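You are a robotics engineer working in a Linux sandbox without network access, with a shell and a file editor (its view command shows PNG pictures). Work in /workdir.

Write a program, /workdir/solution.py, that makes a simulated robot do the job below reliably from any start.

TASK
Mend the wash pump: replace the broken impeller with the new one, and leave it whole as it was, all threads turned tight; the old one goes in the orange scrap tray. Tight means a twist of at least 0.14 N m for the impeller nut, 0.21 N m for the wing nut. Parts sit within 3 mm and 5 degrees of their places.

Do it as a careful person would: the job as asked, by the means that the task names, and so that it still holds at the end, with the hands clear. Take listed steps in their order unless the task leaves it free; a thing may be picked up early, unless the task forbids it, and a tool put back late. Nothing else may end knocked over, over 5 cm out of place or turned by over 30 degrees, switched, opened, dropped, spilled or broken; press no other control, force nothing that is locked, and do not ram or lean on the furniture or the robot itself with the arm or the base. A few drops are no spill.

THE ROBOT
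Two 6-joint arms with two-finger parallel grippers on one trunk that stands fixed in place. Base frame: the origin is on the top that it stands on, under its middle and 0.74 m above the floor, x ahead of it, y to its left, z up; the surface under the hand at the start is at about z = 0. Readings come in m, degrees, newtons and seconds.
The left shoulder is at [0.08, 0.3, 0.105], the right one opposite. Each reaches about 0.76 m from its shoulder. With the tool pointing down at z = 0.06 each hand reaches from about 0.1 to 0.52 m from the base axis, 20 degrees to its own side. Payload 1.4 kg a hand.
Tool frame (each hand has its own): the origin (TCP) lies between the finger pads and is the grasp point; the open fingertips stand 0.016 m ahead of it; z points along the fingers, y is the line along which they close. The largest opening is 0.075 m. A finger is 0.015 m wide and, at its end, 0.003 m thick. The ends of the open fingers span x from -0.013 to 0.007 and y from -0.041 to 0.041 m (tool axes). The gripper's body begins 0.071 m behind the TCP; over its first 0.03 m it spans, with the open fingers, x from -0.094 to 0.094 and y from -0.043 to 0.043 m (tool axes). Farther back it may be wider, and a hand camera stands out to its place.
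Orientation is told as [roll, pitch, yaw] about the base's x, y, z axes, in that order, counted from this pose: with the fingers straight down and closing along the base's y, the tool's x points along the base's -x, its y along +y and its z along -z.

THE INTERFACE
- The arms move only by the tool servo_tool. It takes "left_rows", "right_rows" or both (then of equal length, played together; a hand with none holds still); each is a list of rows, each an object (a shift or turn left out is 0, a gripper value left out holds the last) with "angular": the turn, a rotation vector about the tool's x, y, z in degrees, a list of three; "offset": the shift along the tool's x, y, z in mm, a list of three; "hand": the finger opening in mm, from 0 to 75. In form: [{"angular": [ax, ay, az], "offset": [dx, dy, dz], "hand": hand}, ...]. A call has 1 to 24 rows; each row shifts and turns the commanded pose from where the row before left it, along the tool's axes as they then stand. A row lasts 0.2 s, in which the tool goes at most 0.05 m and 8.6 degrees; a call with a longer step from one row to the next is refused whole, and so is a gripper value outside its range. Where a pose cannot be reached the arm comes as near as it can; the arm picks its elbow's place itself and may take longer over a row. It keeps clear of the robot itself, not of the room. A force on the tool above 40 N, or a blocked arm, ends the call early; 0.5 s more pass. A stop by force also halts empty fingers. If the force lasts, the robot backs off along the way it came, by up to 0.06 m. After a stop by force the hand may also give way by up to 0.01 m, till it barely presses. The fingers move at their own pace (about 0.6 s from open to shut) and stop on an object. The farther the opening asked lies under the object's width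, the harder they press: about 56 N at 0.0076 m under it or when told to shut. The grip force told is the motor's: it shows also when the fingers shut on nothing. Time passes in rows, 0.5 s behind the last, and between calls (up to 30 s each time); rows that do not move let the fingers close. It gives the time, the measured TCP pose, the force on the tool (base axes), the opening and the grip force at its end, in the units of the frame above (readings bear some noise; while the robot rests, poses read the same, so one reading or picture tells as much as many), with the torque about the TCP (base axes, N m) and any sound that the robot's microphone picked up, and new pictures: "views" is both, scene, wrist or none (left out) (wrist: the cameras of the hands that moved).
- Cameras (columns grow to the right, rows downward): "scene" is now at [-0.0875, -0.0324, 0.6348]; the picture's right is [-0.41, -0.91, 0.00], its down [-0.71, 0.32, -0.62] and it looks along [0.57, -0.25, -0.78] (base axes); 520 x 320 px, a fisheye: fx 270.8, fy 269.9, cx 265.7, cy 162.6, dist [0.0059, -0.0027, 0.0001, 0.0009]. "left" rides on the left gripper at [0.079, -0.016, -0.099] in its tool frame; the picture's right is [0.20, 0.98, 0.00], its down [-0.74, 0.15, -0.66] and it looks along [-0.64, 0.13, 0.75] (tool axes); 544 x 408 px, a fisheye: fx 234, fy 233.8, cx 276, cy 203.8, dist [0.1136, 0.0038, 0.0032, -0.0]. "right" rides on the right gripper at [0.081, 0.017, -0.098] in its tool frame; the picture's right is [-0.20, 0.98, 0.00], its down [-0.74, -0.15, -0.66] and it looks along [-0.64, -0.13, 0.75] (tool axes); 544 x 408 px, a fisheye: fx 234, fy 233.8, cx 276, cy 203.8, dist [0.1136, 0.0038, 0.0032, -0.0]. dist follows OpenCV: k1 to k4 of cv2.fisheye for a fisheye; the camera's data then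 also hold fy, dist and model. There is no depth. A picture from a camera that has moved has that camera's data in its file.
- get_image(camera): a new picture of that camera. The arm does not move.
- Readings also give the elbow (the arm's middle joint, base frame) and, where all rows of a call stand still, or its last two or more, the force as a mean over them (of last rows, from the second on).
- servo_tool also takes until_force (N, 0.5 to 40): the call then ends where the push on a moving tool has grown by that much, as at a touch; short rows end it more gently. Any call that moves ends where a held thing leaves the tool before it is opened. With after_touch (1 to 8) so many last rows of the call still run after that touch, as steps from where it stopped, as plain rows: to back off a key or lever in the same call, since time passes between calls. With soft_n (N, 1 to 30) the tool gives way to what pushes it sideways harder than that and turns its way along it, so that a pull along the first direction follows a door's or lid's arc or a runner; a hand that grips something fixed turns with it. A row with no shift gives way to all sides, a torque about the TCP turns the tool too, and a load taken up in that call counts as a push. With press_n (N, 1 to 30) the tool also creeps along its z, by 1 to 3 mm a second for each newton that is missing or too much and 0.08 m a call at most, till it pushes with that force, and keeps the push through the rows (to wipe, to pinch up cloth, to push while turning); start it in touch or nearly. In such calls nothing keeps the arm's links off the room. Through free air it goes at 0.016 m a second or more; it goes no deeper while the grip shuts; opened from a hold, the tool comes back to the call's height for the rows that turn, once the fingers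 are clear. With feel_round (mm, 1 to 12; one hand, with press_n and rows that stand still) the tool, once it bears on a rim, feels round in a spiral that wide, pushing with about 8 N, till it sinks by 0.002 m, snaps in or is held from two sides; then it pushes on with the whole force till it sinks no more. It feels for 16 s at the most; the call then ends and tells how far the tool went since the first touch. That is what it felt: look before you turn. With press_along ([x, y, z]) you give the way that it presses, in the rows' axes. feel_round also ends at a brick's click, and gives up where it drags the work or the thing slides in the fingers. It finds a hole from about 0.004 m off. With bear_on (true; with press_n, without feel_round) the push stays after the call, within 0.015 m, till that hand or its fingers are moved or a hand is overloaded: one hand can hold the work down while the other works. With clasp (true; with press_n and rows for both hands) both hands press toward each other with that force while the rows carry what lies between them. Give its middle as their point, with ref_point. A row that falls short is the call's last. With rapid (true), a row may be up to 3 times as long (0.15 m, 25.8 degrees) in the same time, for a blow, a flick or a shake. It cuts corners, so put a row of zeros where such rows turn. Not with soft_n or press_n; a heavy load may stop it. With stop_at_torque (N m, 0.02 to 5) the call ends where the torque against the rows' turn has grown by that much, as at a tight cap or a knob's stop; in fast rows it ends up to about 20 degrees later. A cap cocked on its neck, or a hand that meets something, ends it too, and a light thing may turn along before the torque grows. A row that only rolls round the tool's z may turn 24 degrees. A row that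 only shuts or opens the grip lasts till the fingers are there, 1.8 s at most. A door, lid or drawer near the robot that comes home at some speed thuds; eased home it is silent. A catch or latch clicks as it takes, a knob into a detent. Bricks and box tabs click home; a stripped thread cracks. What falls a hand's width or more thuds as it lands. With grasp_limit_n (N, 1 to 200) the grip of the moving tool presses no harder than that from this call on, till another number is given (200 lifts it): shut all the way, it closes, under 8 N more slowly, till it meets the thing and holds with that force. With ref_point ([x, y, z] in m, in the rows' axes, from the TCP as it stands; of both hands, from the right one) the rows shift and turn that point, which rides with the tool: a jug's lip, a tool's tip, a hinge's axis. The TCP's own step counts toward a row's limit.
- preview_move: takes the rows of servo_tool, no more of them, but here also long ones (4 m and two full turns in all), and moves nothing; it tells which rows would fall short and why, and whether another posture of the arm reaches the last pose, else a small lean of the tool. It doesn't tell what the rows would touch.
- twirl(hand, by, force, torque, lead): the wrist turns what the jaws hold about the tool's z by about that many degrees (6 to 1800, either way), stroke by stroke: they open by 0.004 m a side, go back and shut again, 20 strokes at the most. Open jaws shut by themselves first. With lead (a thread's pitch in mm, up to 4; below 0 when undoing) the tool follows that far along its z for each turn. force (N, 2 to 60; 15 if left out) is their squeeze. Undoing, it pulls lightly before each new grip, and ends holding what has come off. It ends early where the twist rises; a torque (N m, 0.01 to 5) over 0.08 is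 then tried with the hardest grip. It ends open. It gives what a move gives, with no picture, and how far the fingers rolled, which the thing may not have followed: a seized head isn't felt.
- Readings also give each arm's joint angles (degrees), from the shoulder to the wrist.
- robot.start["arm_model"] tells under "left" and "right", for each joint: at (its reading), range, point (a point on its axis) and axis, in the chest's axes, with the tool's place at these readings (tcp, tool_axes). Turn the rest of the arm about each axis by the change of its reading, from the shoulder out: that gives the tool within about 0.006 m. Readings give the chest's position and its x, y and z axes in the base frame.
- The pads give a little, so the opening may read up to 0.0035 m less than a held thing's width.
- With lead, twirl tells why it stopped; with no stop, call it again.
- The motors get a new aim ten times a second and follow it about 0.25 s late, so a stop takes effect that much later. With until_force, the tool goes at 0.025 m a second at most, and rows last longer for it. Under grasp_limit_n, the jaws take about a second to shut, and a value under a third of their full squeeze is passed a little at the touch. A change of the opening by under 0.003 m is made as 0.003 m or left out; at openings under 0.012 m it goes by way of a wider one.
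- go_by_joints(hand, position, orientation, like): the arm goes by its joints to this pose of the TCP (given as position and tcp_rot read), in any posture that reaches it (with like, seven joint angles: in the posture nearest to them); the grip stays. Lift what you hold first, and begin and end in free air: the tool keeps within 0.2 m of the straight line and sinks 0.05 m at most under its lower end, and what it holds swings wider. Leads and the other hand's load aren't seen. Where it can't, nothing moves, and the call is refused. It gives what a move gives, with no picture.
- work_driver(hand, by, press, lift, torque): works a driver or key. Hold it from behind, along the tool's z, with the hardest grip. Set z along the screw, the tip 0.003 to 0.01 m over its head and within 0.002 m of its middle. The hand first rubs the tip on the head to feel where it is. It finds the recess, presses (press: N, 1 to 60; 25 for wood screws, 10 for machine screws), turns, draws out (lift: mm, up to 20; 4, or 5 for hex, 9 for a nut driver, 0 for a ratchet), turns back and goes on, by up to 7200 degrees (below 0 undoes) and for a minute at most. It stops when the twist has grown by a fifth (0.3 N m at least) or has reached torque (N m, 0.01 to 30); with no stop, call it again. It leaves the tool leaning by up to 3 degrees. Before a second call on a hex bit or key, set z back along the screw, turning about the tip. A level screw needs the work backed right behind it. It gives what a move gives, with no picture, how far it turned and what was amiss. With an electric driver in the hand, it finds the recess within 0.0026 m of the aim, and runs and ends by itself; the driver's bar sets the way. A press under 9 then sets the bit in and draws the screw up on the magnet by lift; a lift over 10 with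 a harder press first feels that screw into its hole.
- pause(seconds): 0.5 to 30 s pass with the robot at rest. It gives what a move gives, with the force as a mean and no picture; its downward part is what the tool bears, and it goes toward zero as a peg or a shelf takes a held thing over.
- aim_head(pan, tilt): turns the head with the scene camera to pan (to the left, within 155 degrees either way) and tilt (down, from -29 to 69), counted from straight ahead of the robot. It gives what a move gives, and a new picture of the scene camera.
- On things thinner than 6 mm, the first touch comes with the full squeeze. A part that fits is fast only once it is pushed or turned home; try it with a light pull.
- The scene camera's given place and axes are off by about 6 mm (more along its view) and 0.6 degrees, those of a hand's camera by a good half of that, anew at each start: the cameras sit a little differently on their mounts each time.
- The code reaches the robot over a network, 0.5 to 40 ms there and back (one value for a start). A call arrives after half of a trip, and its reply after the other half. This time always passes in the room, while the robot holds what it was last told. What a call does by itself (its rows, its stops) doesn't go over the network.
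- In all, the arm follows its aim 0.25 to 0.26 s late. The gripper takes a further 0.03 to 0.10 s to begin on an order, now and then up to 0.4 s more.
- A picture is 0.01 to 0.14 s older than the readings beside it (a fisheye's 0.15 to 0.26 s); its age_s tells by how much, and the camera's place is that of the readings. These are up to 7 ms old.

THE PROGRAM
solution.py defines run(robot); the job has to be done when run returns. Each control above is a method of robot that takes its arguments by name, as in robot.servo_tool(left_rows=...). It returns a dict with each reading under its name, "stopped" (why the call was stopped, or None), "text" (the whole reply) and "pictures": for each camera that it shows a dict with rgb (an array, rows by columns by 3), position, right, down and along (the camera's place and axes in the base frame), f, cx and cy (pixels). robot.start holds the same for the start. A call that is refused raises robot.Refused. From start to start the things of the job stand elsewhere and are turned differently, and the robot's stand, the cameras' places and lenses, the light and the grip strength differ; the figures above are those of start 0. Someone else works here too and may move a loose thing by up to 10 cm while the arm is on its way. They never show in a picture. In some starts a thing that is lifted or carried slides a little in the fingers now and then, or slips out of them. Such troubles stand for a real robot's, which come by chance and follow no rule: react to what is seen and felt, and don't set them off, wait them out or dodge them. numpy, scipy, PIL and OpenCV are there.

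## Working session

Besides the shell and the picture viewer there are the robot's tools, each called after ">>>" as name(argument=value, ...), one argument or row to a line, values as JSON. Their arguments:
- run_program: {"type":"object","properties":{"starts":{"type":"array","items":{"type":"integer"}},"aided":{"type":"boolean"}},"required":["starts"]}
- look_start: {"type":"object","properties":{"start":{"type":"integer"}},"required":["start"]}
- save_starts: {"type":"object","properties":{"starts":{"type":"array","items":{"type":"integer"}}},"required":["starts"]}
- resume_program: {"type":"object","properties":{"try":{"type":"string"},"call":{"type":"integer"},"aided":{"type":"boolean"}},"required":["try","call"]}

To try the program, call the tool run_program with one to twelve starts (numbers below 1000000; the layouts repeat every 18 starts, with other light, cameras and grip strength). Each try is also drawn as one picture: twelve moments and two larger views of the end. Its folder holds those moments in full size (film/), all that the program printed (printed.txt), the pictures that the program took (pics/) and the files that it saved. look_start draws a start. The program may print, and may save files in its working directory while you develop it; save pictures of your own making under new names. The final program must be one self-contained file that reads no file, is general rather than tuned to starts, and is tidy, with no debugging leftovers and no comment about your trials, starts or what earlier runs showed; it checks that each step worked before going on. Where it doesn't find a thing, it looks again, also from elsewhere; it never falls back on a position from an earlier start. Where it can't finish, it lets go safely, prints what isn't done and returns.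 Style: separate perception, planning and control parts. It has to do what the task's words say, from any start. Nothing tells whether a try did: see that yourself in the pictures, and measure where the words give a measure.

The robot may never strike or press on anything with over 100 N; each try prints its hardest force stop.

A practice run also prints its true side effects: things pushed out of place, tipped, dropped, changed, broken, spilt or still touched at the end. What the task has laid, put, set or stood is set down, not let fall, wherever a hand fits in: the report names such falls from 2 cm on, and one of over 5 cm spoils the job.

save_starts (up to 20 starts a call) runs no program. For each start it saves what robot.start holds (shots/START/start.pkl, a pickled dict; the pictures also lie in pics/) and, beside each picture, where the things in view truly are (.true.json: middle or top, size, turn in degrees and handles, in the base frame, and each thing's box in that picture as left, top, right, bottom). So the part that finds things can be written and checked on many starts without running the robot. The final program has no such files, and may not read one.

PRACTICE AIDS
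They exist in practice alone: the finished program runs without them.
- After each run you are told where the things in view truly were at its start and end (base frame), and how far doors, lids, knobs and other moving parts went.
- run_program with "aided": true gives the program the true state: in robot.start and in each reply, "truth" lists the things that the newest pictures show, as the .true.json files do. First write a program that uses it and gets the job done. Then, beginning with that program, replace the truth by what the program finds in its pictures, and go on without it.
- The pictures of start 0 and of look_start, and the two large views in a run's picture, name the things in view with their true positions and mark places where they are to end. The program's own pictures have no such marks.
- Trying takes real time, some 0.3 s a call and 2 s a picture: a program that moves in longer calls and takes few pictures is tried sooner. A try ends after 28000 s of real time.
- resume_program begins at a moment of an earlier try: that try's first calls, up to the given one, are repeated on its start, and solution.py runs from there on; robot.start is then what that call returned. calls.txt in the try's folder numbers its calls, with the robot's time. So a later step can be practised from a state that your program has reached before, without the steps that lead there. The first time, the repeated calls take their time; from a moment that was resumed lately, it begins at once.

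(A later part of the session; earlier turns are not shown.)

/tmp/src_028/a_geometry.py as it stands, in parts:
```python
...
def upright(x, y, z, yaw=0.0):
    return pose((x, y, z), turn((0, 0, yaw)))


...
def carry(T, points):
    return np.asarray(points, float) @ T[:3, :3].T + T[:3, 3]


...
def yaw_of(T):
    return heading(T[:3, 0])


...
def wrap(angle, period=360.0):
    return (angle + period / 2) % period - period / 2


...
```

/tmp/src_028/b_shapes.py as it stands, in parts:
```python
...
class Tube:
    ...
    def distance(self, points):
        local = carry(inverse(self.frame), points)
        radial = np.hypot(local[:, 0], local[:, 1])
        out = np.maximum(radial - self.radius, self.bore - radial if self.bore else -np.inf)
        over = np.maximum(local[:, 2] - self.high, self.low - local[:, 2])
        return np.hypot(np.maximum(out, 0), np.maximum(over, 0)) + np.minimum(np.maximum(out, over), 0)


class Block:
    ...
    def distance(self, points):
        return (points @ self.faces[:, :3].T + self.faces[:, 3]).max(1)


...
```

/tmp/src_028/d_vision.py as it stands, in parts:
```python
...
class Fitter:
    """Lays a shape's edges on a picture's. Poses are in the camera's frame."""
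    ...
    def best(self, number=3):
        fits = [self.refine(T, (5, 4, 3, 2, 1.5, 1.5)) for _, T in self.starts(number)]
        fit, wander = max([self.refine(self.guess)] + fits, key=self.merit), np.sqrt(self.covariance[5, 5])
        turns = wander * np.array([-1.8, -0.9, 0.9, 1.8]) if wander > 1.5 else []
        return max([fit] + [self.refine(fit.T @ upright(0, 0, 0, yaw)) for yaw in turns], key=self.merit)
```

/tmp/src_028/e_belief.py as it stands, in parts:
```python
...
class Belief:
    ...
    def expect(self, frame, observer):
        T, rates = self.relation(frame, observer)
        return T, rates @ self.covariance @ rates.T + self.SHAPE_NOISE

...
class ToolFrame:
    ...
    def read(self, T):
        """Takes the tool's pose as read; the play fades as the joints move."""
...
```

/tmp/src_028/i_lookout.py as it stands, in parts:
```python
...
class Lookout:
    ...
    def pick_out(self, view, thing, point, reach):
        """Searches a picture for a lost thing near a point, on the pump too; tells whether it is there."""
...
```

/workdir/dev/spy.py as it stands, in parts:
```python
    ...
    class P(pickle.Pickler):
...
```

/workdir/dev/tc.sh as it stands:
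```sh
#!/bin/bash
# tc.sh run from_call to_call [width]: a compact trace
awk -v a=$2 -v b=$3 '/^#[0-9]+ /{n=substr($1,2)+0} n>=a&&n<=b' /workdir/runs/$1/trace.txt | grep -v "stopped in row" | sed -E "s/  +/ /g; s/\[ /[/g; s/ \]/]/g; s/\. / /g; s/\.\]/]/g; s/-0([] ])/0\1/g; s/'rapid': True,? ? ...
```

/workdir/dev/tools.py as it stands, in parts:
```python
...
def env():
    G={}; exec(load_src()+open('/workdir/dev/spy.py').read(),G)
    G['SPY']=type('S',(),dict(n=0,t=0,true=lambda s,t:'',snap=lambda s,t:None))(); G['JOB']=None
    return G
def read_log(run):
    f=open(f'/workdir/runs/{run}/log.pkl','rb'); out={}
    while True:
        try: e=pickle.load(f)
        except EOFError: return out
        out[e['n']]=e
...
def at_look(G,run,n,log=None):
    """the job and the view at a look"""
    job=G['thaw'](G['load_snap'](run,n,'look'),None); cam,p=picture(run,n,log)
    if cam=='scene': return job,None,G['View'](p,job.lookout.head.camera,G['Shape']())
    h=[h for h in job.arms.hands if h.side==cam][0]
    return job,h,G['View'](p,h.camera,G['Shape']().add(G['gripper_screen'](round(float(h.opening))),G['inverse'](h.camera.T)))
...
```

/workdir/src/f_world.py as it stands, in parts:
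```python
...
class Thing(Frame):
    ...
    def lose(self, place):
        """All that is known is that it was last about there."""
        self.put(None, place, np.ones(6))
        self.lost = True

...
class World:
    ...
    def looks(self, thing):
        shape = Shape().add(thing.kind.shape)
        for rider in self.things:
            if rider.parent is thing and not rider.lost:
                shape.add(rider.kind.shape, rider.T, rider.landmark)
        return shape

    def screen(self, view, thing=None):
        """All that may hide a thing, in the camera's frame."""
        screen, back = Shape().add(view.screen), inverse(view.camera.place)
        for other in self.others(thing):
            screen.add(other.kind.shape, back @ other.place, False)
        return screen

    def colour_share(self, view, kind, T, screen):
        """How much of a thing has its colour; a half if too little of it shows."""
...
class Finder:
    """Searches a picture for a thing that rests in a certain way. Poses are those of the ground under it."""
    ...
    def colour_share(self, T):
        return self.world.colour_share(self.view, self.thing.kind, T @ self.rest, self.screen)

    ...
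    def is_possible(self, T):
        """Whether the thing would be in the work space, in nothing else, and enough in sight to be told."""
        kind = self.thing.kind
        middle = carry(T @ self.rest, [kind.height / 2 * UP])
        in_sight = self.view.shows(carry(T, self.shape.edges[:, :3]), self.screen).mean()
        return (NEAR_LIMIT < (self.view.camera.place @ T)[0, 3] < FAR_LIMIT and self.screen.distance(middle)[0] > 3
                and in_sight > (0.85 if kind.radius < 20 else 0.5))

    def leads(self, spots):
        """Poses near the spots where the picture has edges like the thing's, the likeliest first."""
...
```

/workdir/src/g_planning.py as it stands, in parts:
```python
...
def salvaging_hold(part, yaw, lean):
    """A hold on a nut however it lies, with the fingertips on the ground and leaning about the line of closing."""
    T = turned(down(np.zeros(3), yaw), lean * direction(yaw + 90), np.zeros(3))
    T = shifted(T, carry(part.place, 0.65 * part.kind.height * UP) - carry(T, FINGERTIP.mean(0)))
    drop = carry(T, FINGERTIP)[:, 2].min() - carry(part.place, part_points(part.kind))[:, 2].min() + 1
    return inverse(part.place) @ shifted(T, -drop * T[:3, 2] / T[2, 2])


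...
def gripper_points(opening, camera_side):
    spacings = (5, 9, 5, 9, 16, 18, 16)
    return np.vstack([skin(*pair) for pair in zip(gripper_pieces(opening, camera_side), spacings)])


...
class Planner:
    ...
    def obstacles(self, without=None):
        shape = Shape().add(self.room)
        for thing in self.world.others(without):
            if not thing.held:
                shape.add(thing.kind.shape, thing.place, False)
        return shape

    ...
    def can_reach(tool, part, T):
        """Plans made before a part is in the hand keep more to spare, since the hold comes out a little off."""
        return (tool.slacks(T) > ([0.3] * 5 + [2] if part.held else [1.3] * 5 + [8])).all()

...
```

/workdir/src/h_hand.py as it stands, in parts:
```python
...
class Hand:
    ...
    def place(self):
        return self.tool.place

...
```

View /workdir/v/pics.png

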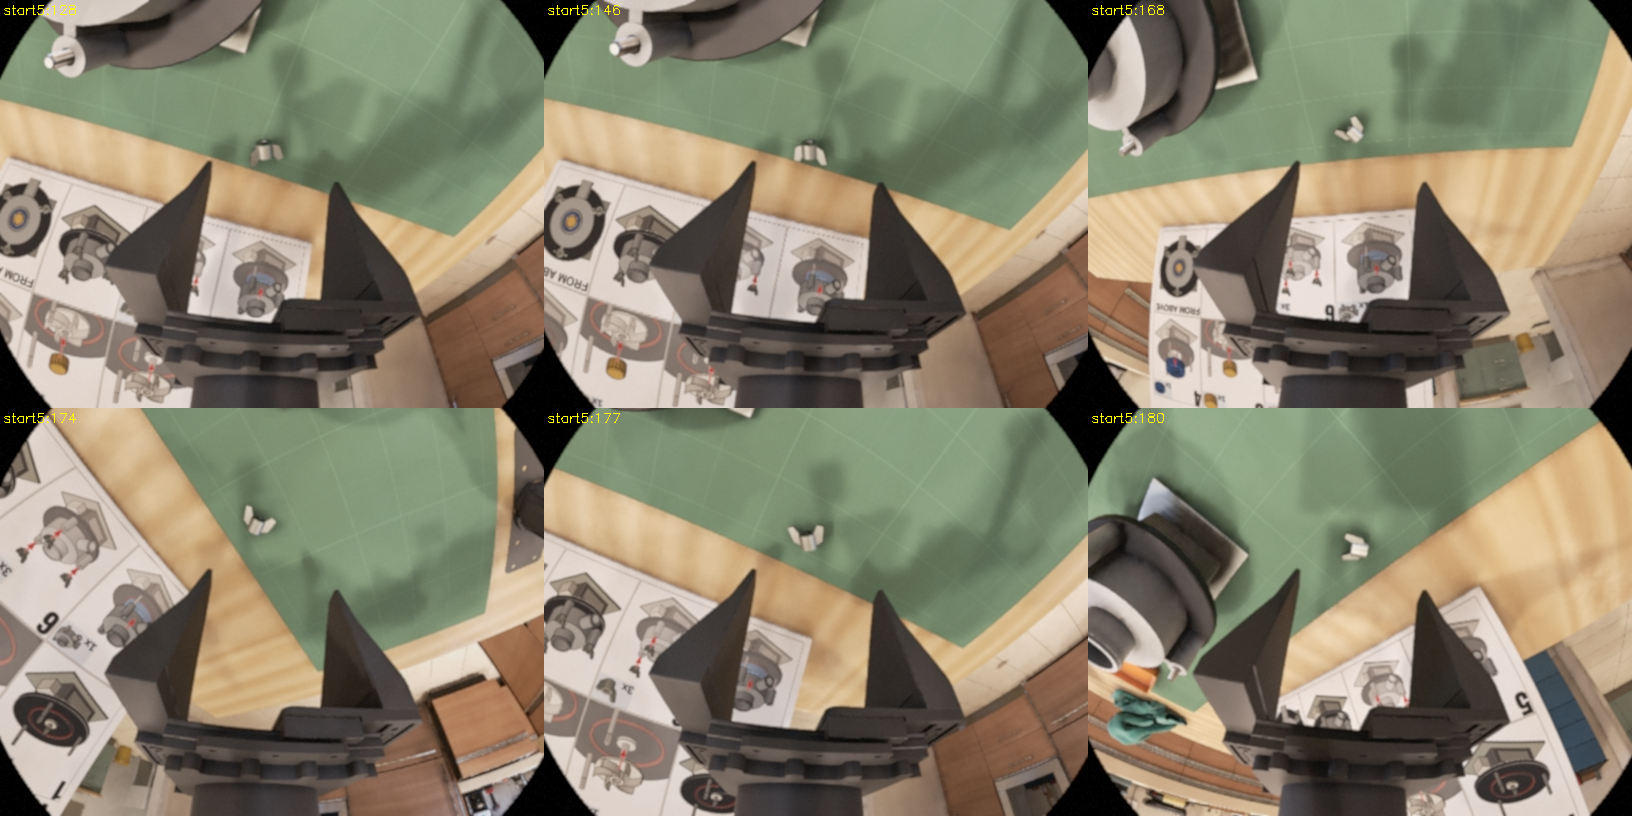

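```bash
cd /workdir; cat src/d_vision.py | sed -n 1,195p; cat > /tmp/dbg.py <<'EOF'
import os; os.environ['OMP_NUM_THREADS']='1'
import sys; sys.path.insert(0,'dev')
from tools import *
import numpy as np
np.set_printoptions(precision=1,suppress=True,linewidth=200)
G=env(); G['say']=lambda *a:None
globals().update({k:v for k,v in G.items() if not k.startswith('__') and k not in('picture',)})
run=sys.argv[1]; spot=eval(sys.argv[2]); log=read_log(run)
for n in map(int,sys.argv[3:]):
    job,h,v=at_look(G,run,n,log); G['JOB']=job; w=job.world
    nut=[t for t in w.things if t.lost][-1]
    for rest in (np.eye(4),)+nut.kind.tumbles:
        f=Finder(w,v,nut,rest); out=[]
        for T in islice(f.leads([spot]),3):
            fit=f.fit(T); P=v.camera.place@fit.T
            out.append(f"{fit.support:.2f} n{fit.count}/{len(f.shape.edges)} col{f.colour_share(fit.T):.2f} p{int(f.is_possible(fit.T))} {P[:3,3]} y{yaw_of(P):.0f}")
        print(n,nut.kind.name,' | '.join(out))
EOF
python3 /tmp/dbg.py 029_start5 "(380,195,8)" 168 171 177 180 183
```

```text
# ======================================================================================
# Perception: pictures, and fitting shapes to them
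# ======================================================================================

def camera_pose(picture):
    axes = squared(np.array([picture[key] for key in ('right', 'down', 'along')], float).T)
    return pose(np.array(picture['position']) * 1000, axes)


class View:
    """A fisheye picture, the frame of its camera, and the solids of the robot that stand before it."""

    def __init__(self, picture, camera, screen):
        self.camera, self.screen = camera, screen
        self.focal = np.array([picture['f'], picture.get('fy', picture['f'])])
        self.centre = np.array([picture['cx'], picture['cy']])
        self.warp = np.r_[np.array(picture.get('dist', np.zeros(4)))[::-1], 1.0]
        self.rgb = np.asarray(picture['rgb'])[..., :3]
        self.smooth = cv2.GaussianBlur(self.rgb.astype(np.float32), (0, 0), 0.7)
        self.size = np.array(self.rgb.shape[1::-1])

    def project(self, points):
        """Pixels of points in the camera's frame."""
        radial = np.hypot(points[..., 0], points[..., 1]) + 1e-12
        angle = np.arctan2(radial, points[..., 2])
        scale = angle * np.polyval(self.warp, angle ** 2) / radial
        return points[..., :2] * scale[..., None] * self.focal + self.centre

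    def shows(self, points, screen, margin=5):
        """Which points in the camera's frame are in the picture and not behind the screen."""
        pixels = self.project(points)
        inside = ((pixels > margin) & (pixels < self.size - 1 - margin)).all(-1)
        inside &= np.linalg.norm(pixels - self.centre, axis=-1) < 0.515 * self.size[0]
        inside[inside] = ~screen.hides(points[inside], np.zeros(3))
        return inside

    def colours(self, pixels):
        pixels = np.asarray(pixels, np.float32)
        grid = pixels.reshape(len(pixels), -1, 2)
        values = cv2.remap(self.smooth, grid[..., 0], grid[..., 1], cv2.INTER_LINEAR,
                           borderMode=cv2.BORDER_REPLICATE)
        return values.reshape(pixels.shape[:-1] + (3,))

    @cached_property
    def cast(self):
        """How much warmer than it is the green board looks."""
        red, green, blue = np.log(self.smooth[::3, ::3] + 4).transpose(2, 0, 1)
        excess = red - blue - BOARD_WARMTH
        board = (green - (red + blue) / 2 > 0.17) & (np.abs(excess) < 0.4)
        return np.median(excess[board]) if board.mean() > 0.02 else 0.0

    def tints(self, points):
        """How warm and how green the picture is at points in the camera's frame."""
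        red, green, blue = np.log(self.colours(self.project(points)) + 4).T
        red, blue = red - self.cast / 2, blue + self.cast / 2
        return red - blue, green - np.maximum(red, blue)

    @cached_property
    def strength(self):
        """For each of eight normal directions, a map of how clear an edge is near each pixel."""
        level = cv2.GaussianBlur(self.smooth.mean(2), (0, 0), 2)[..., None] + 30
        across = cv2.Sobel(self.smooth, cv2.CV_32F, 1, 0, scale=0.125) / level
        down = cv2.Sobel(self.smooth, cv2.CV_32F, 0, 1, scale=0.125) / level
        xx, xy, yy = (np.einsum('ijk,ijk->ij', a, b) for a, b in ((across, across), (across, down), (down, down)))
        total = xx + yy + 1e-9
        maps = []
        for angle in np.arange(8) * np.pi / 8:
            cos, sin = float(np.cos(angle)), float(np.sin(angle))
            share = (xx * cos * cos + 2 * xy * cos * sin + yy * sin * sin) / total
            clear = cv2.GaussianBlur(share * share * share * total / (total + 0.06 ** 2), (0, 0), 1.2)
            maps.append(np.pad(clear, Fitter.WIDEST))
        return np.array(maps)


@dataclass
class Fit:
    """A shape's pose in the camera's frame, with the share of its visible edges that were found."""

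    T: np.ndarray
    support: float
    count: int
    information: np.ndarray


class Fitter:
    """Lays a shape's edges on a picture's. Poses are in the camera's frame."""

    NOISE = 0.6
    FAINTEST = 0.03
    FEWEST = 25           # fewer edge points than this can be met by chance
    WIDEST = 90

    def __init__(self, view, shape, screen, guess, covariance):
        self.view, self.shape, self.screen = view, shape, screen
        self.guess, self.covariance, self.prior = guess, covariance, np.linalg.inv(covariance)

    def visible(self, T):
        eye = inverse(T)[:3, 3]
        edges = self.shape.edges_from(eye)
        edges = edges[self.view.shows(carry(T, edges[:, :3]), self.screen)]
        return edges[~self.shape.hides(edges[:, :3], eye)]

    def lay(self, edges, T):
        """The edges' pixels and normals."""
        pixels = self.view.project(carry(T, edges[:, :3]))
        along = self.view.project(carry(T, edges[:, :3] + 0.2 * edges[:, 3:6])) - pixels
        along /= np.linalg.norm(along, axis=1)[:, None] + 1e-12
        return pixels, np.c_[along[:, 1], -along[:, 0]]

    def cells(self, edges, T):
        """Where the edges lie in the view's maps of strength."""
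        pixels, normals = self.lay(edges, T)
        columns, rows = np.round(pixels).astype(int).T + self.WIDEST
        return np.round(np.arctan2(normals[:, 1], normals[:, 0]) * 8 / np.pi).astype(int) % 8, rows, columns

    def rates(self, edges, T):
        """How each edge's pixel moves with each of the six parts of a step."""
        pixels = self.view.project(carry(T, edges[:, :3]))
        moved = np.array([carry(T @ nudge(step), edges[:, :3]) for step in 0.01 * np.eye(6)])
        return (self.view.project(moved) - pixels).transpose(1, 2, 0) / 0.01

    def search(self, pixels, normals, signs, reach):
        """How far along each normal the clearest edge lies, and how clear it is."""
        steps = np.arange(-reach - 1.5, reach + 1.51, 0.5)
        along = normals[:, ::-1] * [-1, 1]
        line = pixels[:, None] + steps[None, :, None] * normals[:, None]
        profile = sum(self.view.colours(line + side * along[:, None]) for side in (-1.2, 0, 1.2)) / 3
        slope = profile[:, 4:] - profile[:, :-4]
        slope = slope / (2 * profile.mean((1, 2))[:, None, None] + 60)
        size = np.linalg.norm(slope, axis=2)
        size = np.where(slope.sum(2) * signs[:, None] < 0, 0, size)
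        steps = steps[3:-3]
        before, here, after = size[:, :-2], size[:, 1:-1], size[:, 2:]
        peaks = np.where((here >= before) & (here >= after), here, 0)
        best = np.argmax(np.sqrt(peaks) * np.exp(-0.5 * (steps / reach) ** 2), axis=1)
        a, b, c, peak = (values[np.arange(len(pixels)), best] for values in (before, here, after, peaks))
        offset = steps[best] + 0.25 * np.clip((a - c) / (a - 2 * b + c - 1e-9), -1, 1)
        return offset, np.where(peak > self.FAINTEST, peak / (peak + 0.04), 0)

    def refine(self, T, reaches=(3, 2, 1.5, 1.5)):
        support, edges, information = 0.0, [], np.zeros((6, 6))
        for number, reach in enumerate(reaches):
            if number % 2 == 0:
                edges = self.visible(T)
            if len(edges) < self.FEWEST:
                return Fit(T, 0.0, 0, information)
            pixels, normals = self.lay(edges, T)
            offset, clear = self.search(pixels, normals, edges[:, 6], reach)
            slope = np.einsum('nij,ni->nj', self.rates(edges, T), normals)
            astray = step_of(inverse(self.guess) @ T)
            step = np.zeros(6)
            for width in (reach, reach / 2, reach / 3.5, reach / 3.5):
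                weight = clear / (1 + ((offset - slope @ step) / width) ** 2) ** 2 / self.NOISE ** 2
                information = slope.T @ (slope * weight[:, None])
                step = np.linalg.solve(information + self.prior, slope.T @ (weight * offset) - self.prior @ astray)
            T = T @ nudge(step)
            support = np.mean(np.minimum(clear / 0.7, 1) * np.exp(-0.5 * ((offset - slope @ step) / 0.6) ** 2))
        return Fit(T, support, len(edges), information)

    def starts(self, number):
        """Scores and poses that put the shape where the picture has edges like its own."""
        edges = self.visible(self.guess)
        if len(edges) < self.FEWEST:
            return []
        mean_rate = self.rates(edges, self.guess).mean(0)
        wander = mean_rate @ self.covariance @ mean_rate.T + np.eye(2)
        reach = np.minimum(3 * np.sqrt(np.diag(wander)) + 2, self.WIDEST).astype(int)
        score = np.zeros(2 * reach[::-1] + 1, np.float32)
        for index, v, u in zip(*self.cells(edges, self.guess)):
            score += self.view.strength[index, v - reach[1]:v + reach[1] + 1, u - reach[0]:u + reach[0] + 1]
        rows, columns = np.nonzero(score >= cv2.dilate(score, np.ones((5, 5))))
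        gain = self.covariance @ mean_rate.T @ np.linalg.inv(wander)
        scores, shifts = score[rows, columns] / (len(edges) + 10), np.c_[columns, rows] - reach
        return [(scores[i], self.guess @ nudge(gain @ shifts[i])) for i in np.argsort(-scores)[:number]]

    def turn_scores(self, T, period):
        """How well the edges meet the picture's as the shape turns about its axis in steps of five degrees."""
        scores = []
        for yaw in np.arange(0, period, 5):
            candidate = T @ upright(0, 0, 0, yaw)
            edges = self.visible(candidate)
            scores.append(self.view.strength[self.cells(edges, candidate)].sum() / (len(edges) + 10))
        return np.array(scores)

    def merit(self, fit):
        astray = step_of(inverse(self.guess) @ fit.T)
        return fit.support - 0.004 * astray @ self.prior @ astray

    def best(self, number=3):
        fits = [self.refine(T, (5, 4, 3, 2, 1.5, 1.5)) for _, T in self.starts(number)]
        fit, wander = max([self.refine(self.guess)] + fits, key=self.merit), np.sqrt(self.covariance[5, 5])
        turns = wander * np.array([-1.8, -0.9, 0.9, 1.8]) if wander > 1.5 else []
        return max([fit] + [self.refine(fit.T @ upright(0, 0, 0, yaw)) for yaw in turns], key=self.merit)


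168 wing nut 0.36 n102/122 col0.79 p1 [372.79 200.15  10.58] y-4
168 wing nut 0.49 n87/122 col1.00 p1 [379.14 191.95  10.67] y-52 | 0.34 n103/122 col0.83 p1 [377.7  183.85   6.01] y-68 | 0.37 n83/122 col0.83 p1 [372.75 199.14   5.37] y-22
168 wing nut 0.44 n98/122 col1.00 p1 [380.13 193.12   8.32] y-55 | 0.32 n93/122 col1.00 p1 [376.97 199.1    6.23] y37 | 0.38 n86/122 col1.00 p1 [383.75 184.66   6.89] y-175
171 wing nut 0.34 n99/122 col1.00 p1 [379.21 194.83   7.8 ] y9
171 wing nut 0.57 n77/122 col1.00 p1 [378.22 192.6   11.54] y-51 | 0.40 n93/122 col1.00 p1 [374.17 197.43   8.65] y67 | 0.30 n93/122 col0.88 p1 [374.46 183.36   9.3 ] y93
171 wing nut 0.45 n90/122 col1.00 p1 [378.82 193.45   7.83] y-48 | 0.41 n92/122 col0.58 p1 [378.04 202.67   5.13] y-3 | 0.39 n95/122 col1.00 p1 [380.83 185.65   6.44] y-47Traceback (most recent call last):
  File "/tmp/dbg.py", line 11, in <module>
    nut=[t for t in w.things if t.lost][-1]
        ~~~~~~~~~~~~~~~~~~~~~~~~~~~~~~~^^^^
IndexError: list index out of range
```

```bash
cd /workdir; cat > /tmp/d2.py <<'EOF'
import os; os.environ['OMP_NUM_THREADS']='1'
import sys; sys.path.insert(0,'dev')
from tools import *
import numpy as np
np.set_printoptions(precision=1,suppress=True,linewidth=200)
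G=env(); G['say']=print
globals().update({k:v for k,v in G.items() if not k.startswith('__') and k not in('picture',)})
job,h,v=at_look(G,'029_start0',458); G['JOB']=job
w=job.world; nut=w.nuts[1]
print([ (n.position,n.lost,n.parent is w.pump) for n in w.nuts], w.pump.position,yaw_of(w.pump.place))
nut.lose(nut.place); job.lookout.pick_out(v,nut,nut.position,0)
P=job.arms.planner; obs=P.obstacles(nut); tool=P.tools[1]
for yaw in yaw_of(nut.place)+np.arange(0,360,30):
    line=f'{wrap(yaw):5.0f}'
    for lean in P.LEANS:
        T=nut.place@salvaging_hold(nut,yaw,lean); pts=gripper_points(42,1); pts=pts[pts[:,2]<8]
        d=obs.distance(carry(T,pts))
        line+=f' | {int(P.can_reach(tool,nut,T))} {d.min():4.0f} z{pts[d.argmin(),2]:4.0f}'
    print(line)
EOF
python3 /tmp/d2.py; dev/tc.sh 029_start4 722 748 230 | cut -c1-230
```

```text
[(array([ 228.8 , -147.62,  118.56]), False, False), (array([ 264.52, -165.23,   74.8 ]), False, False), (array([321.34, -97.47, 109.85]), False, True)] [261.14 -96.53   7.98] 124.13698239353796
   see@0 motor ok 0.51 n271 d[ 0.2  0.8 -0.1  0.1 -0.  -0. ] / 0.54 n262 d[ 0.2  0.9 -0.   0.1 -0.  -2.3] col 1.00 sd[0.6 0.8 0.4 0.1 0.1 0.2] 0.3s
        at [261.1 -96.6   8. ] yaw 124.1 tilt 0.1 
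   see@0 wing nut NO 0.23 n66 d[-0.6  0.3 -0.8 -0.2 -0.3 -0.1] / 0.41 n25 d[ 16.6  -1.5   1.5   0.5  -0.5 -14.7] col 1.00 sd[0.7 0.8 1.5 1.  1.  1. ] 0.1s
        at [ 239.9 -152.7  110.8] yaw 164.1 tilt 0.1 offseat [0.   0.   0.75] 
   search@0 wing nut ok [] [0.76] [] [] [] [] at [ 265.2 -164.9   73.5] yaw 129.8 tilt 1.2 10.9s 
  130 | 0   -6 z  -5 | 1   -6 z  -4 | 1   -8 z  -4 | 1  -11 z  -5 | 1  -13 z  -8 | 1  -16 z  -8 | 1  -17 z  -8 | 1  -18 z -12 | 1  -18 z -31
  160 | 0   -8 z -12 | 0   -9 z   0 | 0  -10 z   0 | 0  -11 z  -4 | 0  -12 z  -8 | 1  -13 z -12 | 1  -13 z -12 | 1  -13 z -12 | 1  -14 z -21
 -170 | 0   -8 z -12 | 0   -7 z -12 | 0   -8 z -12 | 0   -8 z -12 | 0   -8 z -12 | 0   -7 z -12 | 0   -7 z  -8 | 0   -6 z  -8 | 0   -6 z  -3
 -140 | 0  -12 z -12 | 0  -11 z -12 | 0   -9 z -12 | 0   -8 z   6 | 0   -8 z   6 | 0   -8 z   6 | 0   -8 z   6 | 0   -7 z   2 | 0   -7 z   2
 -110 | 0   -8 z  -5 | 0   -8 z  -8 | 0   -8 z  -5 | 0   -8 z  -2 | 0   -8 z  -8 | 0   -8 z  -5 | 0   -8 z  -4 | 0   -8 z   0 | 0   -8 z  -3
  -80 | 0   -8 z  -8 | 0   -8 z -12 | 0   -7 z  -3 | 0   -6 z  -3 | 1   -6 z  -3 | 1   -5 z   0 | 1   -5 z   2 | 1   -4 z   2 | 1   -3 z   2
  -50 | 1   -9 z -17 | 1   -7 z -17 | 1   -5 z   2 | 1   -5 z  -2 | 1   -6 z  -5 | 1   -6 z  -5 | 1   -6 z  -5 | 1   -6 z  -5 | 1   -6 z  -5
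  -20 | 1  -11 z -12 | 1  -11 z -12 | 1  -10 z -12 | 1  -10 z   0 | 1  -13 z  -4 | 1  -12 z  -5 | 1  -11 z  -8 | 1  -12 z  -8 | 0  -11 z -12
   10 | 1   -6 z  -5 | 1   -6 z  -5 | 1   -7 z  -8 | 1   -7 z  -8 | 1   -8 z -12 | 1   -8 z -12 | 1   -8 z -12 | 0   -8 z -12 | 0   -8 z -17
   40 | 1   -7 z   0 | 1   -9 z   0 | 1  -10 z   0 | 1  -12 z  -4 | 1  -14 z  -5 | 1  -16 z  -8 | 1  -16 z -12 | 0  -18 z -12 | 0  -18 z -31
   70 | 1   -7 z  -5 | 1   -8 z  -2 | 1   -8 z  -8 | 1   -8 z  -5 | 1  -10 z  -4 | 1  -13 z -12 | 1  -16 z -12 | 1  -17 z -18 | 0  -18 z -31
  100 | 1   -6 z   0 | 1   -8 z   0 | 1   -8 z   6 | 1   -8 z  -2 | 1   -8 z  -5 | 1   -9 z  -5 | 1  -12 z -18 | 1  -15 z -22 | 1  -18 z -31

#723 r 11r [44.0] p[330.5 -113.1 60.2] yaw 4.5 lean 2.3 lag[1 0 -0.9] F[-0.7 -0.4 0.7] T[-0.02 0.05 0.02] o 43.9 g 0
 see@724 impeller nut ok 0.74 n91 d[0.3 0 0.3 2.7 -1.6 1.5] /0.76 at [332.6 -113.9 8.5] yaw 95.0 tilt 0.7 | true [332 -113 8] yaw -28.0 tilt 0
#725 r 6r {UF: 15} p[332.3 -114.2 30.5] yaw 4.2 lean 0.5 lag[0.3 0.1 0] F[-0.4 0.1 0.8] T[-0.03 -0.04 -0.02] o 43.9 g 0
 see@726 impeller nut ok 0.76 n91 d[0.4 0.3 -1.1 0.2 0 -0.1] /0.78 at [333.4 -113.6 7.6] yaw 93.5 tilt 0.8 | true [332 -113 8] yaw -28.0 tilt 0
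#727 r 4r p[333.9 -114 28.4] yaw 4.3 lean 0.6 lag[-0.4 0.1 -1.8] trim[0.6 0.2 0 0.2 0 0.1] F[-0.3 0 0.5] T[-0.04 0.01 0.01] o 43.9 g 0
#728 r 3r p[333.7 -113.6 26.2] yaw 4.2 lean 0.9 lag[-0.2 -0.3 0.4] trim[0.2 0.4 -1.8 0.3 0.4 0.2] F[-1.2 -0.4 0.2] T[-0.05 -0.02 -0.04] o 43.9 g 0
#729 r 3r [16.5] p[333.7 -113.5 25.4] yaw 4.5 lean 0.9 lag[-0.2 -0.4 1.2] trim[0.2 0.4 -1.8 0.3 0.4 0.2] F[1.1 0.9 2.6] T[-0.05 0.03 -0.01] o 20.6 g 35
#730 r 5r {UF: 8} p[334.6 -113.3 32.8] yaw 4.5 lean 0.9 lag[-1 -0.6 3.8] trim[0.2 0.4 -1.8 0.3 0.4 0.2] F[0.4 0 -1.5] T[0 -0.01 -0.01] o 20.6 g 35
#731 r 4r {UF: 15} p[334.5 -113.1 48.2] yaw 4.5 lean 0.9 lag[-1 -0.8 3.4] trim[0.2 0.4 -1.8 0.3 0.4 0.2] F[0.2 0.3 -1.4] T[0.01 -0.01 0.05] o 20.6 g 35
 see@732 impeller nut ok 0.90 n47 d[-0.1 -0.4 0.2 -0.3 0 0] /0.91 at [334.3 -113.1 30.7] yaw 93.5 tilt 0.7 inhand [-0.1 -0.1 14.6] | true [333 -112 30] yaw -28.0 tilt 0
#734 r 9r p[379.1 -219.3 61.6] yaw 13.9 lean 0.3 lag[0.8 -0.6 -1] F[0.4 0.5 0.4] T[0 0.02 0.03] o 20.6 g 35
 see@735 impeller nut ok 0.92 n48 d[-0.1 -0.1 -0.1 0 0.2 0] /0.93 at [379 -219.2 44] yaw 102.8 tilt 0.1 inhand [-0.2 -0.1 14.7] | true [378 -219 44] yaw -19.0 tilt 0
#736 r 5r p[378.3 -219.2 32.3] yaw 13.9 lean 0.4 lag[1.6 -0.8 -1.7] F[2 0.5 4.4] T[0.05 0.02 0] o 20.6 g 34
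#737 r 4r {UF: 8} p[378.8 -220.2 32.4] yaw 13.8 lean 0.3 lag[0 0 0] F[2 1.2 13.7] T[0 0.03 -0.02] o 20.6 g 34
!!!!!! TROUBLE <run_path>.Trouble: something is in the way of the impeller nut
#738 r 8r {UF: 15} p[379.3 -219.2 79.6] yaw 13.8 lean 0.4 lag[-0.5 -1 2.9] F[-0.1 -0.2 -1.2] T[-0.02 0.01 -0.01] o 20.6 g 34
#740 r 3r p[379.2 -220.3 62.3] yaw 13.7 lean 0.4 lag[0.7 0.4 -1.7] F[-0.2 0.1 0.4] T[-0.01 0.03 0] o 20.6 g 34
 see@741 impeller nut ok 0.06 n48 d[0 0 0 0 0 0] /0.88 at [379.5 -220.2 37.8] yaw 102.6 tilt 0.4 inhand [-0.8 -0.2 21.6] | true [378 -219 38] yaw -20.0 tilt 0
#742 r 5r p[378 -219.9 38.7] yaw 14.0 lean 0.3 lag[1.1 -0.2 -1.1] F[1.4 0.5 0.6] T[-0.03 0.03 -0.01] o 20.6 g 34
#743 r 4r {UF: 8} p[378.4 -219.7 34.8] yaw 14.0 lean 0.3 lag[0.7 -0.5 -1.2] F[0.1 -0.3 0.2] T[0.01 0.03 0] o 20.6 g 34
#744 r 4r {UF: 8} p[378.9 -220.2 32.5] yaw 14.0 lean 0.4 lag[0.2 0 -1.9] F[1.9 0.6 4.6] T[0 0.03 0] o 20.6 g 34
#745 r 3r [44.0] p[378.2 -220.4 31.7] yaw 13.9 lean 0.4 lag[1 0.2 -1.1] F[0.5 0.1 1.4] T[-0.02 0 -0.02] o 43.6 g 0
#746 r 6r {UF: 15} p[379 -219.8 63] yaw 13.9 lean 0.3 lag[0.2 -0.3 1.6] F[0.9 0.9 -0.8] T[0 -0.03 0.01] o 43.6 g 0
 see@747 impeller nut ok 0.71 n91 d[0.2 -0.7 0.2 0 0 0] /0.72 at [379.5 -220 7.2] yaw 102.8 tilt 0.0 | true [378 -219 8] yaw -20.0 tilt 0
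RESULT impeller nut ok calls 715-747
====== step 7 drop the impeller nut at call 747 t 1450 cpu 354
 plan impeller nut -> on_pump: right yaw 14 pitch 0 0.1s
```

```bash
cd /workdir; for r in runs/02[689]_start*; do [ -f $r/trace.txt ] && echo "$r $(grep -m1 'search@.* motor' $r/trace.txt | sed -E 's/  +/ /g' | cut -c1-75) :: $(grep 'see@.* motor' $r/trace.txt | head -10 | awk '{printf "%s ",$4}')"; done; cat > /tmp/yaw.py <<'EOF'
import os; os.environ['OMP_NUM_THREADS']='1'
import sys; sys.path.insert(0,'dev')
from tools import *
import numpy as np, re
np.set_printoptions(precision=2,suppress=True,linewidth=200)
G=env(); G['say']=lambda *a:None
globals().update({k:v for k,v in G.items() if not k.startswith('__') and k not in('picture',)})
for run in sys.argv[1:]:
    log=read_log(run); calls=[int(x) for x in re.findall(r'see@(\d+) motor',open(f'runs/{run}/trace.txt').read())][:10]
    out=[]
    for n in calls[:2]+calls[5:7]:
        job,h,v=at_look(G,run,n,log); G['JOB']=job; w=job.world; p=w.pump
        T,cov=w.belief.expect(p,v.camera); shape,screen=w.looks(p),w.screen(v,p)
        out.append(np.array([Fitter(v,shape,screen,T@upright(0,0,0,y),cov+p.mishap).best().support for y in (0,122,-122)]))
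    print(run,*out,flush=True)
EOF
python3 /tmp/yaw.py 029_start0 029_start5 029_start4 029_start13 026_start100 026_start103 026_start108 028_start112
```

```text
runs/026_start100  search@5 motor ok [0.61, 0.61] at [256.6 -10.7 8. ] yaw -0.3 tilt 0.0 5.1s :: 0.75 0.71 0.75 0.78 0.74 0.73 0.78 0.73 0.69 0.74 
runs/026_start101  search@5 motor ok [0.64] at [263.2 -1.4 8. ] yaw 0.5 tilt 0.0 4.8s  :: 0.75 0.71 0.76 0.80 0.71 0.73 0.74 0.72 0.76 0.75 
runs/026_start102  search@5 motor ok [0.62, 0.62, 0.62] at [257.3 -94.5 8. ] yaw 0.5 tilt 0.0 :: 0.76 0.73 0.76 0.77 0.72 0.74 0.75 0.72 0.71 0.71 
runs/026_start103  search@5 motor ok [0.61, 0.61] at [256.3 -44.2 8. ] yaw 0.8 tilt 0.0 4.8s  :: 0.72 0.75 0.78 0.79 0.74 0.75 0.76 0.74 0.75 0.73 
runs/026_start104  search@5 motor ok [0.66] at [262. 11.8 8. ] yaw 0.6 tilt 0.0 4.9s  :: 0.73 0.74 0.74 0.79 0.71 0.75 0.75 0.76 0.76 0.77 
runs/026_start105  search@5 motor ok [0.66, 0.66] at [261.5 49.2 8. ] yaw 0.3 tilt 0.0 4.8s  :: 0.75 0.74 0.74 0.80 0.71 0.71 0.73 0.73 0.70 0.71 
runs/026_start106  search@5 motor ok [0.66] at [258.2 57. 8. ] yaw 0.4 tilt 0.0 4.7s  :: 0.75 0.74 0.72 0.79 0.70 0.76 0.74 0.74 0.72 0.73 
runs/026_start107  search@5 motor ok [0.63] at [263.6 3. 8. ] yaw 0.8 tilt 0.0 5.2s  :: 0.77 0.74 0.76 0.79 0.73 0.73 0.79 0.73 0.75 0.74 
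runs/026_start108  search@5 motor ok [0.61, 0.61] at [259.4 -85. 8. ] yaw 0.6 tilt 0.0 4.4s  :: 0.77 0.71 0.78 0.76 0.75 0.78 0.75 0.74 0.73 0.72 
runs/026_start109  search@5 motor ok [0.62, 0.62] at [265. -3.6 8. ] yaw 0.1 tilt 0.0 4.8s  :: 0.73 0.71 0.78 0.78 0.74 0.76 0.76 0.69 0.72 0.76 
runs/026_start110  search@5 motor ok [0.61, 0.61] at [261.1 -3.7 8. ] yaw 0.1 tilt 0.0 4.7s  :: 0.75 0.74 0.74 0.80 0.74 0.74 0.77 0.74 0.75 0.76 
runs/026_start111  search@5 motor ok [0.63, 0.63] at [252.7 -4. 8. ] yaw 0.1 tilt 0.0 4.9s  :: 0.75 0.69 0.76 0.78 0.74 0.73 0.78 0.76 0.73 0.77 
runs/028_start112  search@5 motor ok [0.62] at [254.8 2.1 8. ] yaw 0.3 tilt 0.0 5.7s  :: 0.73 0.70 0.75 0.76 0.75 0.74 0.76 0.70 0.76 0.73 
runs/028_start113  search@5 motor ok [0.64] at [256.7 51.2 8. ] yaw 0.6 tilt 0.0 5.7s  :: 0.74 0.77 0.77 0.79 0.72 0.75 0.76 0.74 0.75 0.72 
runs/028_start116  search@5 motor ok [0.63, 0.62] at [261. 4.4 8. ] yaw 0.5 tilt 0.0 5.7s  :: 0.66 0.70 0.72 0.76 0.69 0.76 0.76 0.77 0.74 0.78 
runs/028_start119  search@5 motor ok [0.63, 0.63] at [247. 2.5 8. ] yaw 0.7 tilt 0.0 4.5s  :: 0.73 0.71 0.76 0.78 0.72 0.72 0.77 0.74 0.75 0.77 
runs/028_start122  search@5 motor ok [0.61] at [253.1 1.8 8. ] yaw 0.4 tilt 0.0 4.6s  :: 0.73 0.70 0.74 0.77 0.73 0.76 0.75 0.73 0.68 0.77 
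runs/028_start123  search@5 motor ok [0.62, 0.62] at [257.9 51.9 8. ] yaw 0.1 tilt 0.0 5.3s  :: 0.77 0.72 0.71 0.80 0.74 0.76 0.76 0.73 0.71 0.74 
runs/029_start0  search@5 motor ok [0.61, 0.61] at [260. -96.7 8. ] yaw 121.5 tilt 0.0 5.1s :: 0.71 0.66 0.71 0.71 0.71 0.69 0.70 0.63 0.64 0.64 
runs/029_start13  search@5 motor ok [0.62, 0.62] at [261.4 -51.6 8. ] yaw 0.5 tilt 0.0 5.4s  :: 0.73 0.72 0.76 0.78 0.74 0.75 0.75 0.70 0.74 0.73 
runs/029_start4  search@5 motor ok [0.58] at [258. -0.9 8. ] yaw -0.0 tilt 0.0 5.1s  :: 0.74 0.74 0.78 0.77 0.75 0.76 0.77 0.76 0.77 0.77 
runs/029_start5  search@5 motor ok [0.63] at [269.3 56.1 8. ] yaw 0.5 tilt 0.0 5.4s  :: 0.70 0.72 0.73 0.76 0.67 0.74 0.77 0.75 0.73 0.73 
029_start0 [0.71 0.65 0.76] [0.66 0.64 0.69] [0.69 0.71 0.78] [0.7  0.69 0.75]
029_start5 [0.7  0.65 0.62] [0.72 0.68 0.64] [0.74 0.63 0.68] [0.77 0.7  0.67]
029_start4 [0.74 0.68 0.64] [0.74 0.69 0.67] [0.76 0.63 0.69] [0.77 0.7  0.7 ]
029_start13 [0.74 0.66 0.61] [0.72 0.68 0.64] [0.75 0.63 0.68] [0.75 0.68 0.69]
026_start100 [0.75 0.67 0.64] [0.72 0.67 0.61] [0.73 0.62 0.67] [0.79 0.72 0.72]
026_start103 [0.72 0.67 0.62] [0.75 0.71 0.65] [0.75 0.64 0.69] [0.76 0.68 0.68]
026_start108 [0.77 0.71 0.64] [0.71 0.69 0.64] [0.78 0.67 0.72] [0.75 0.7  0.69]
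028_start112 [0.74 0.68 0.66] [0.7  0.65 0.62] [0.74 0.63 0.66] [0.76 0.68 0.68]
```

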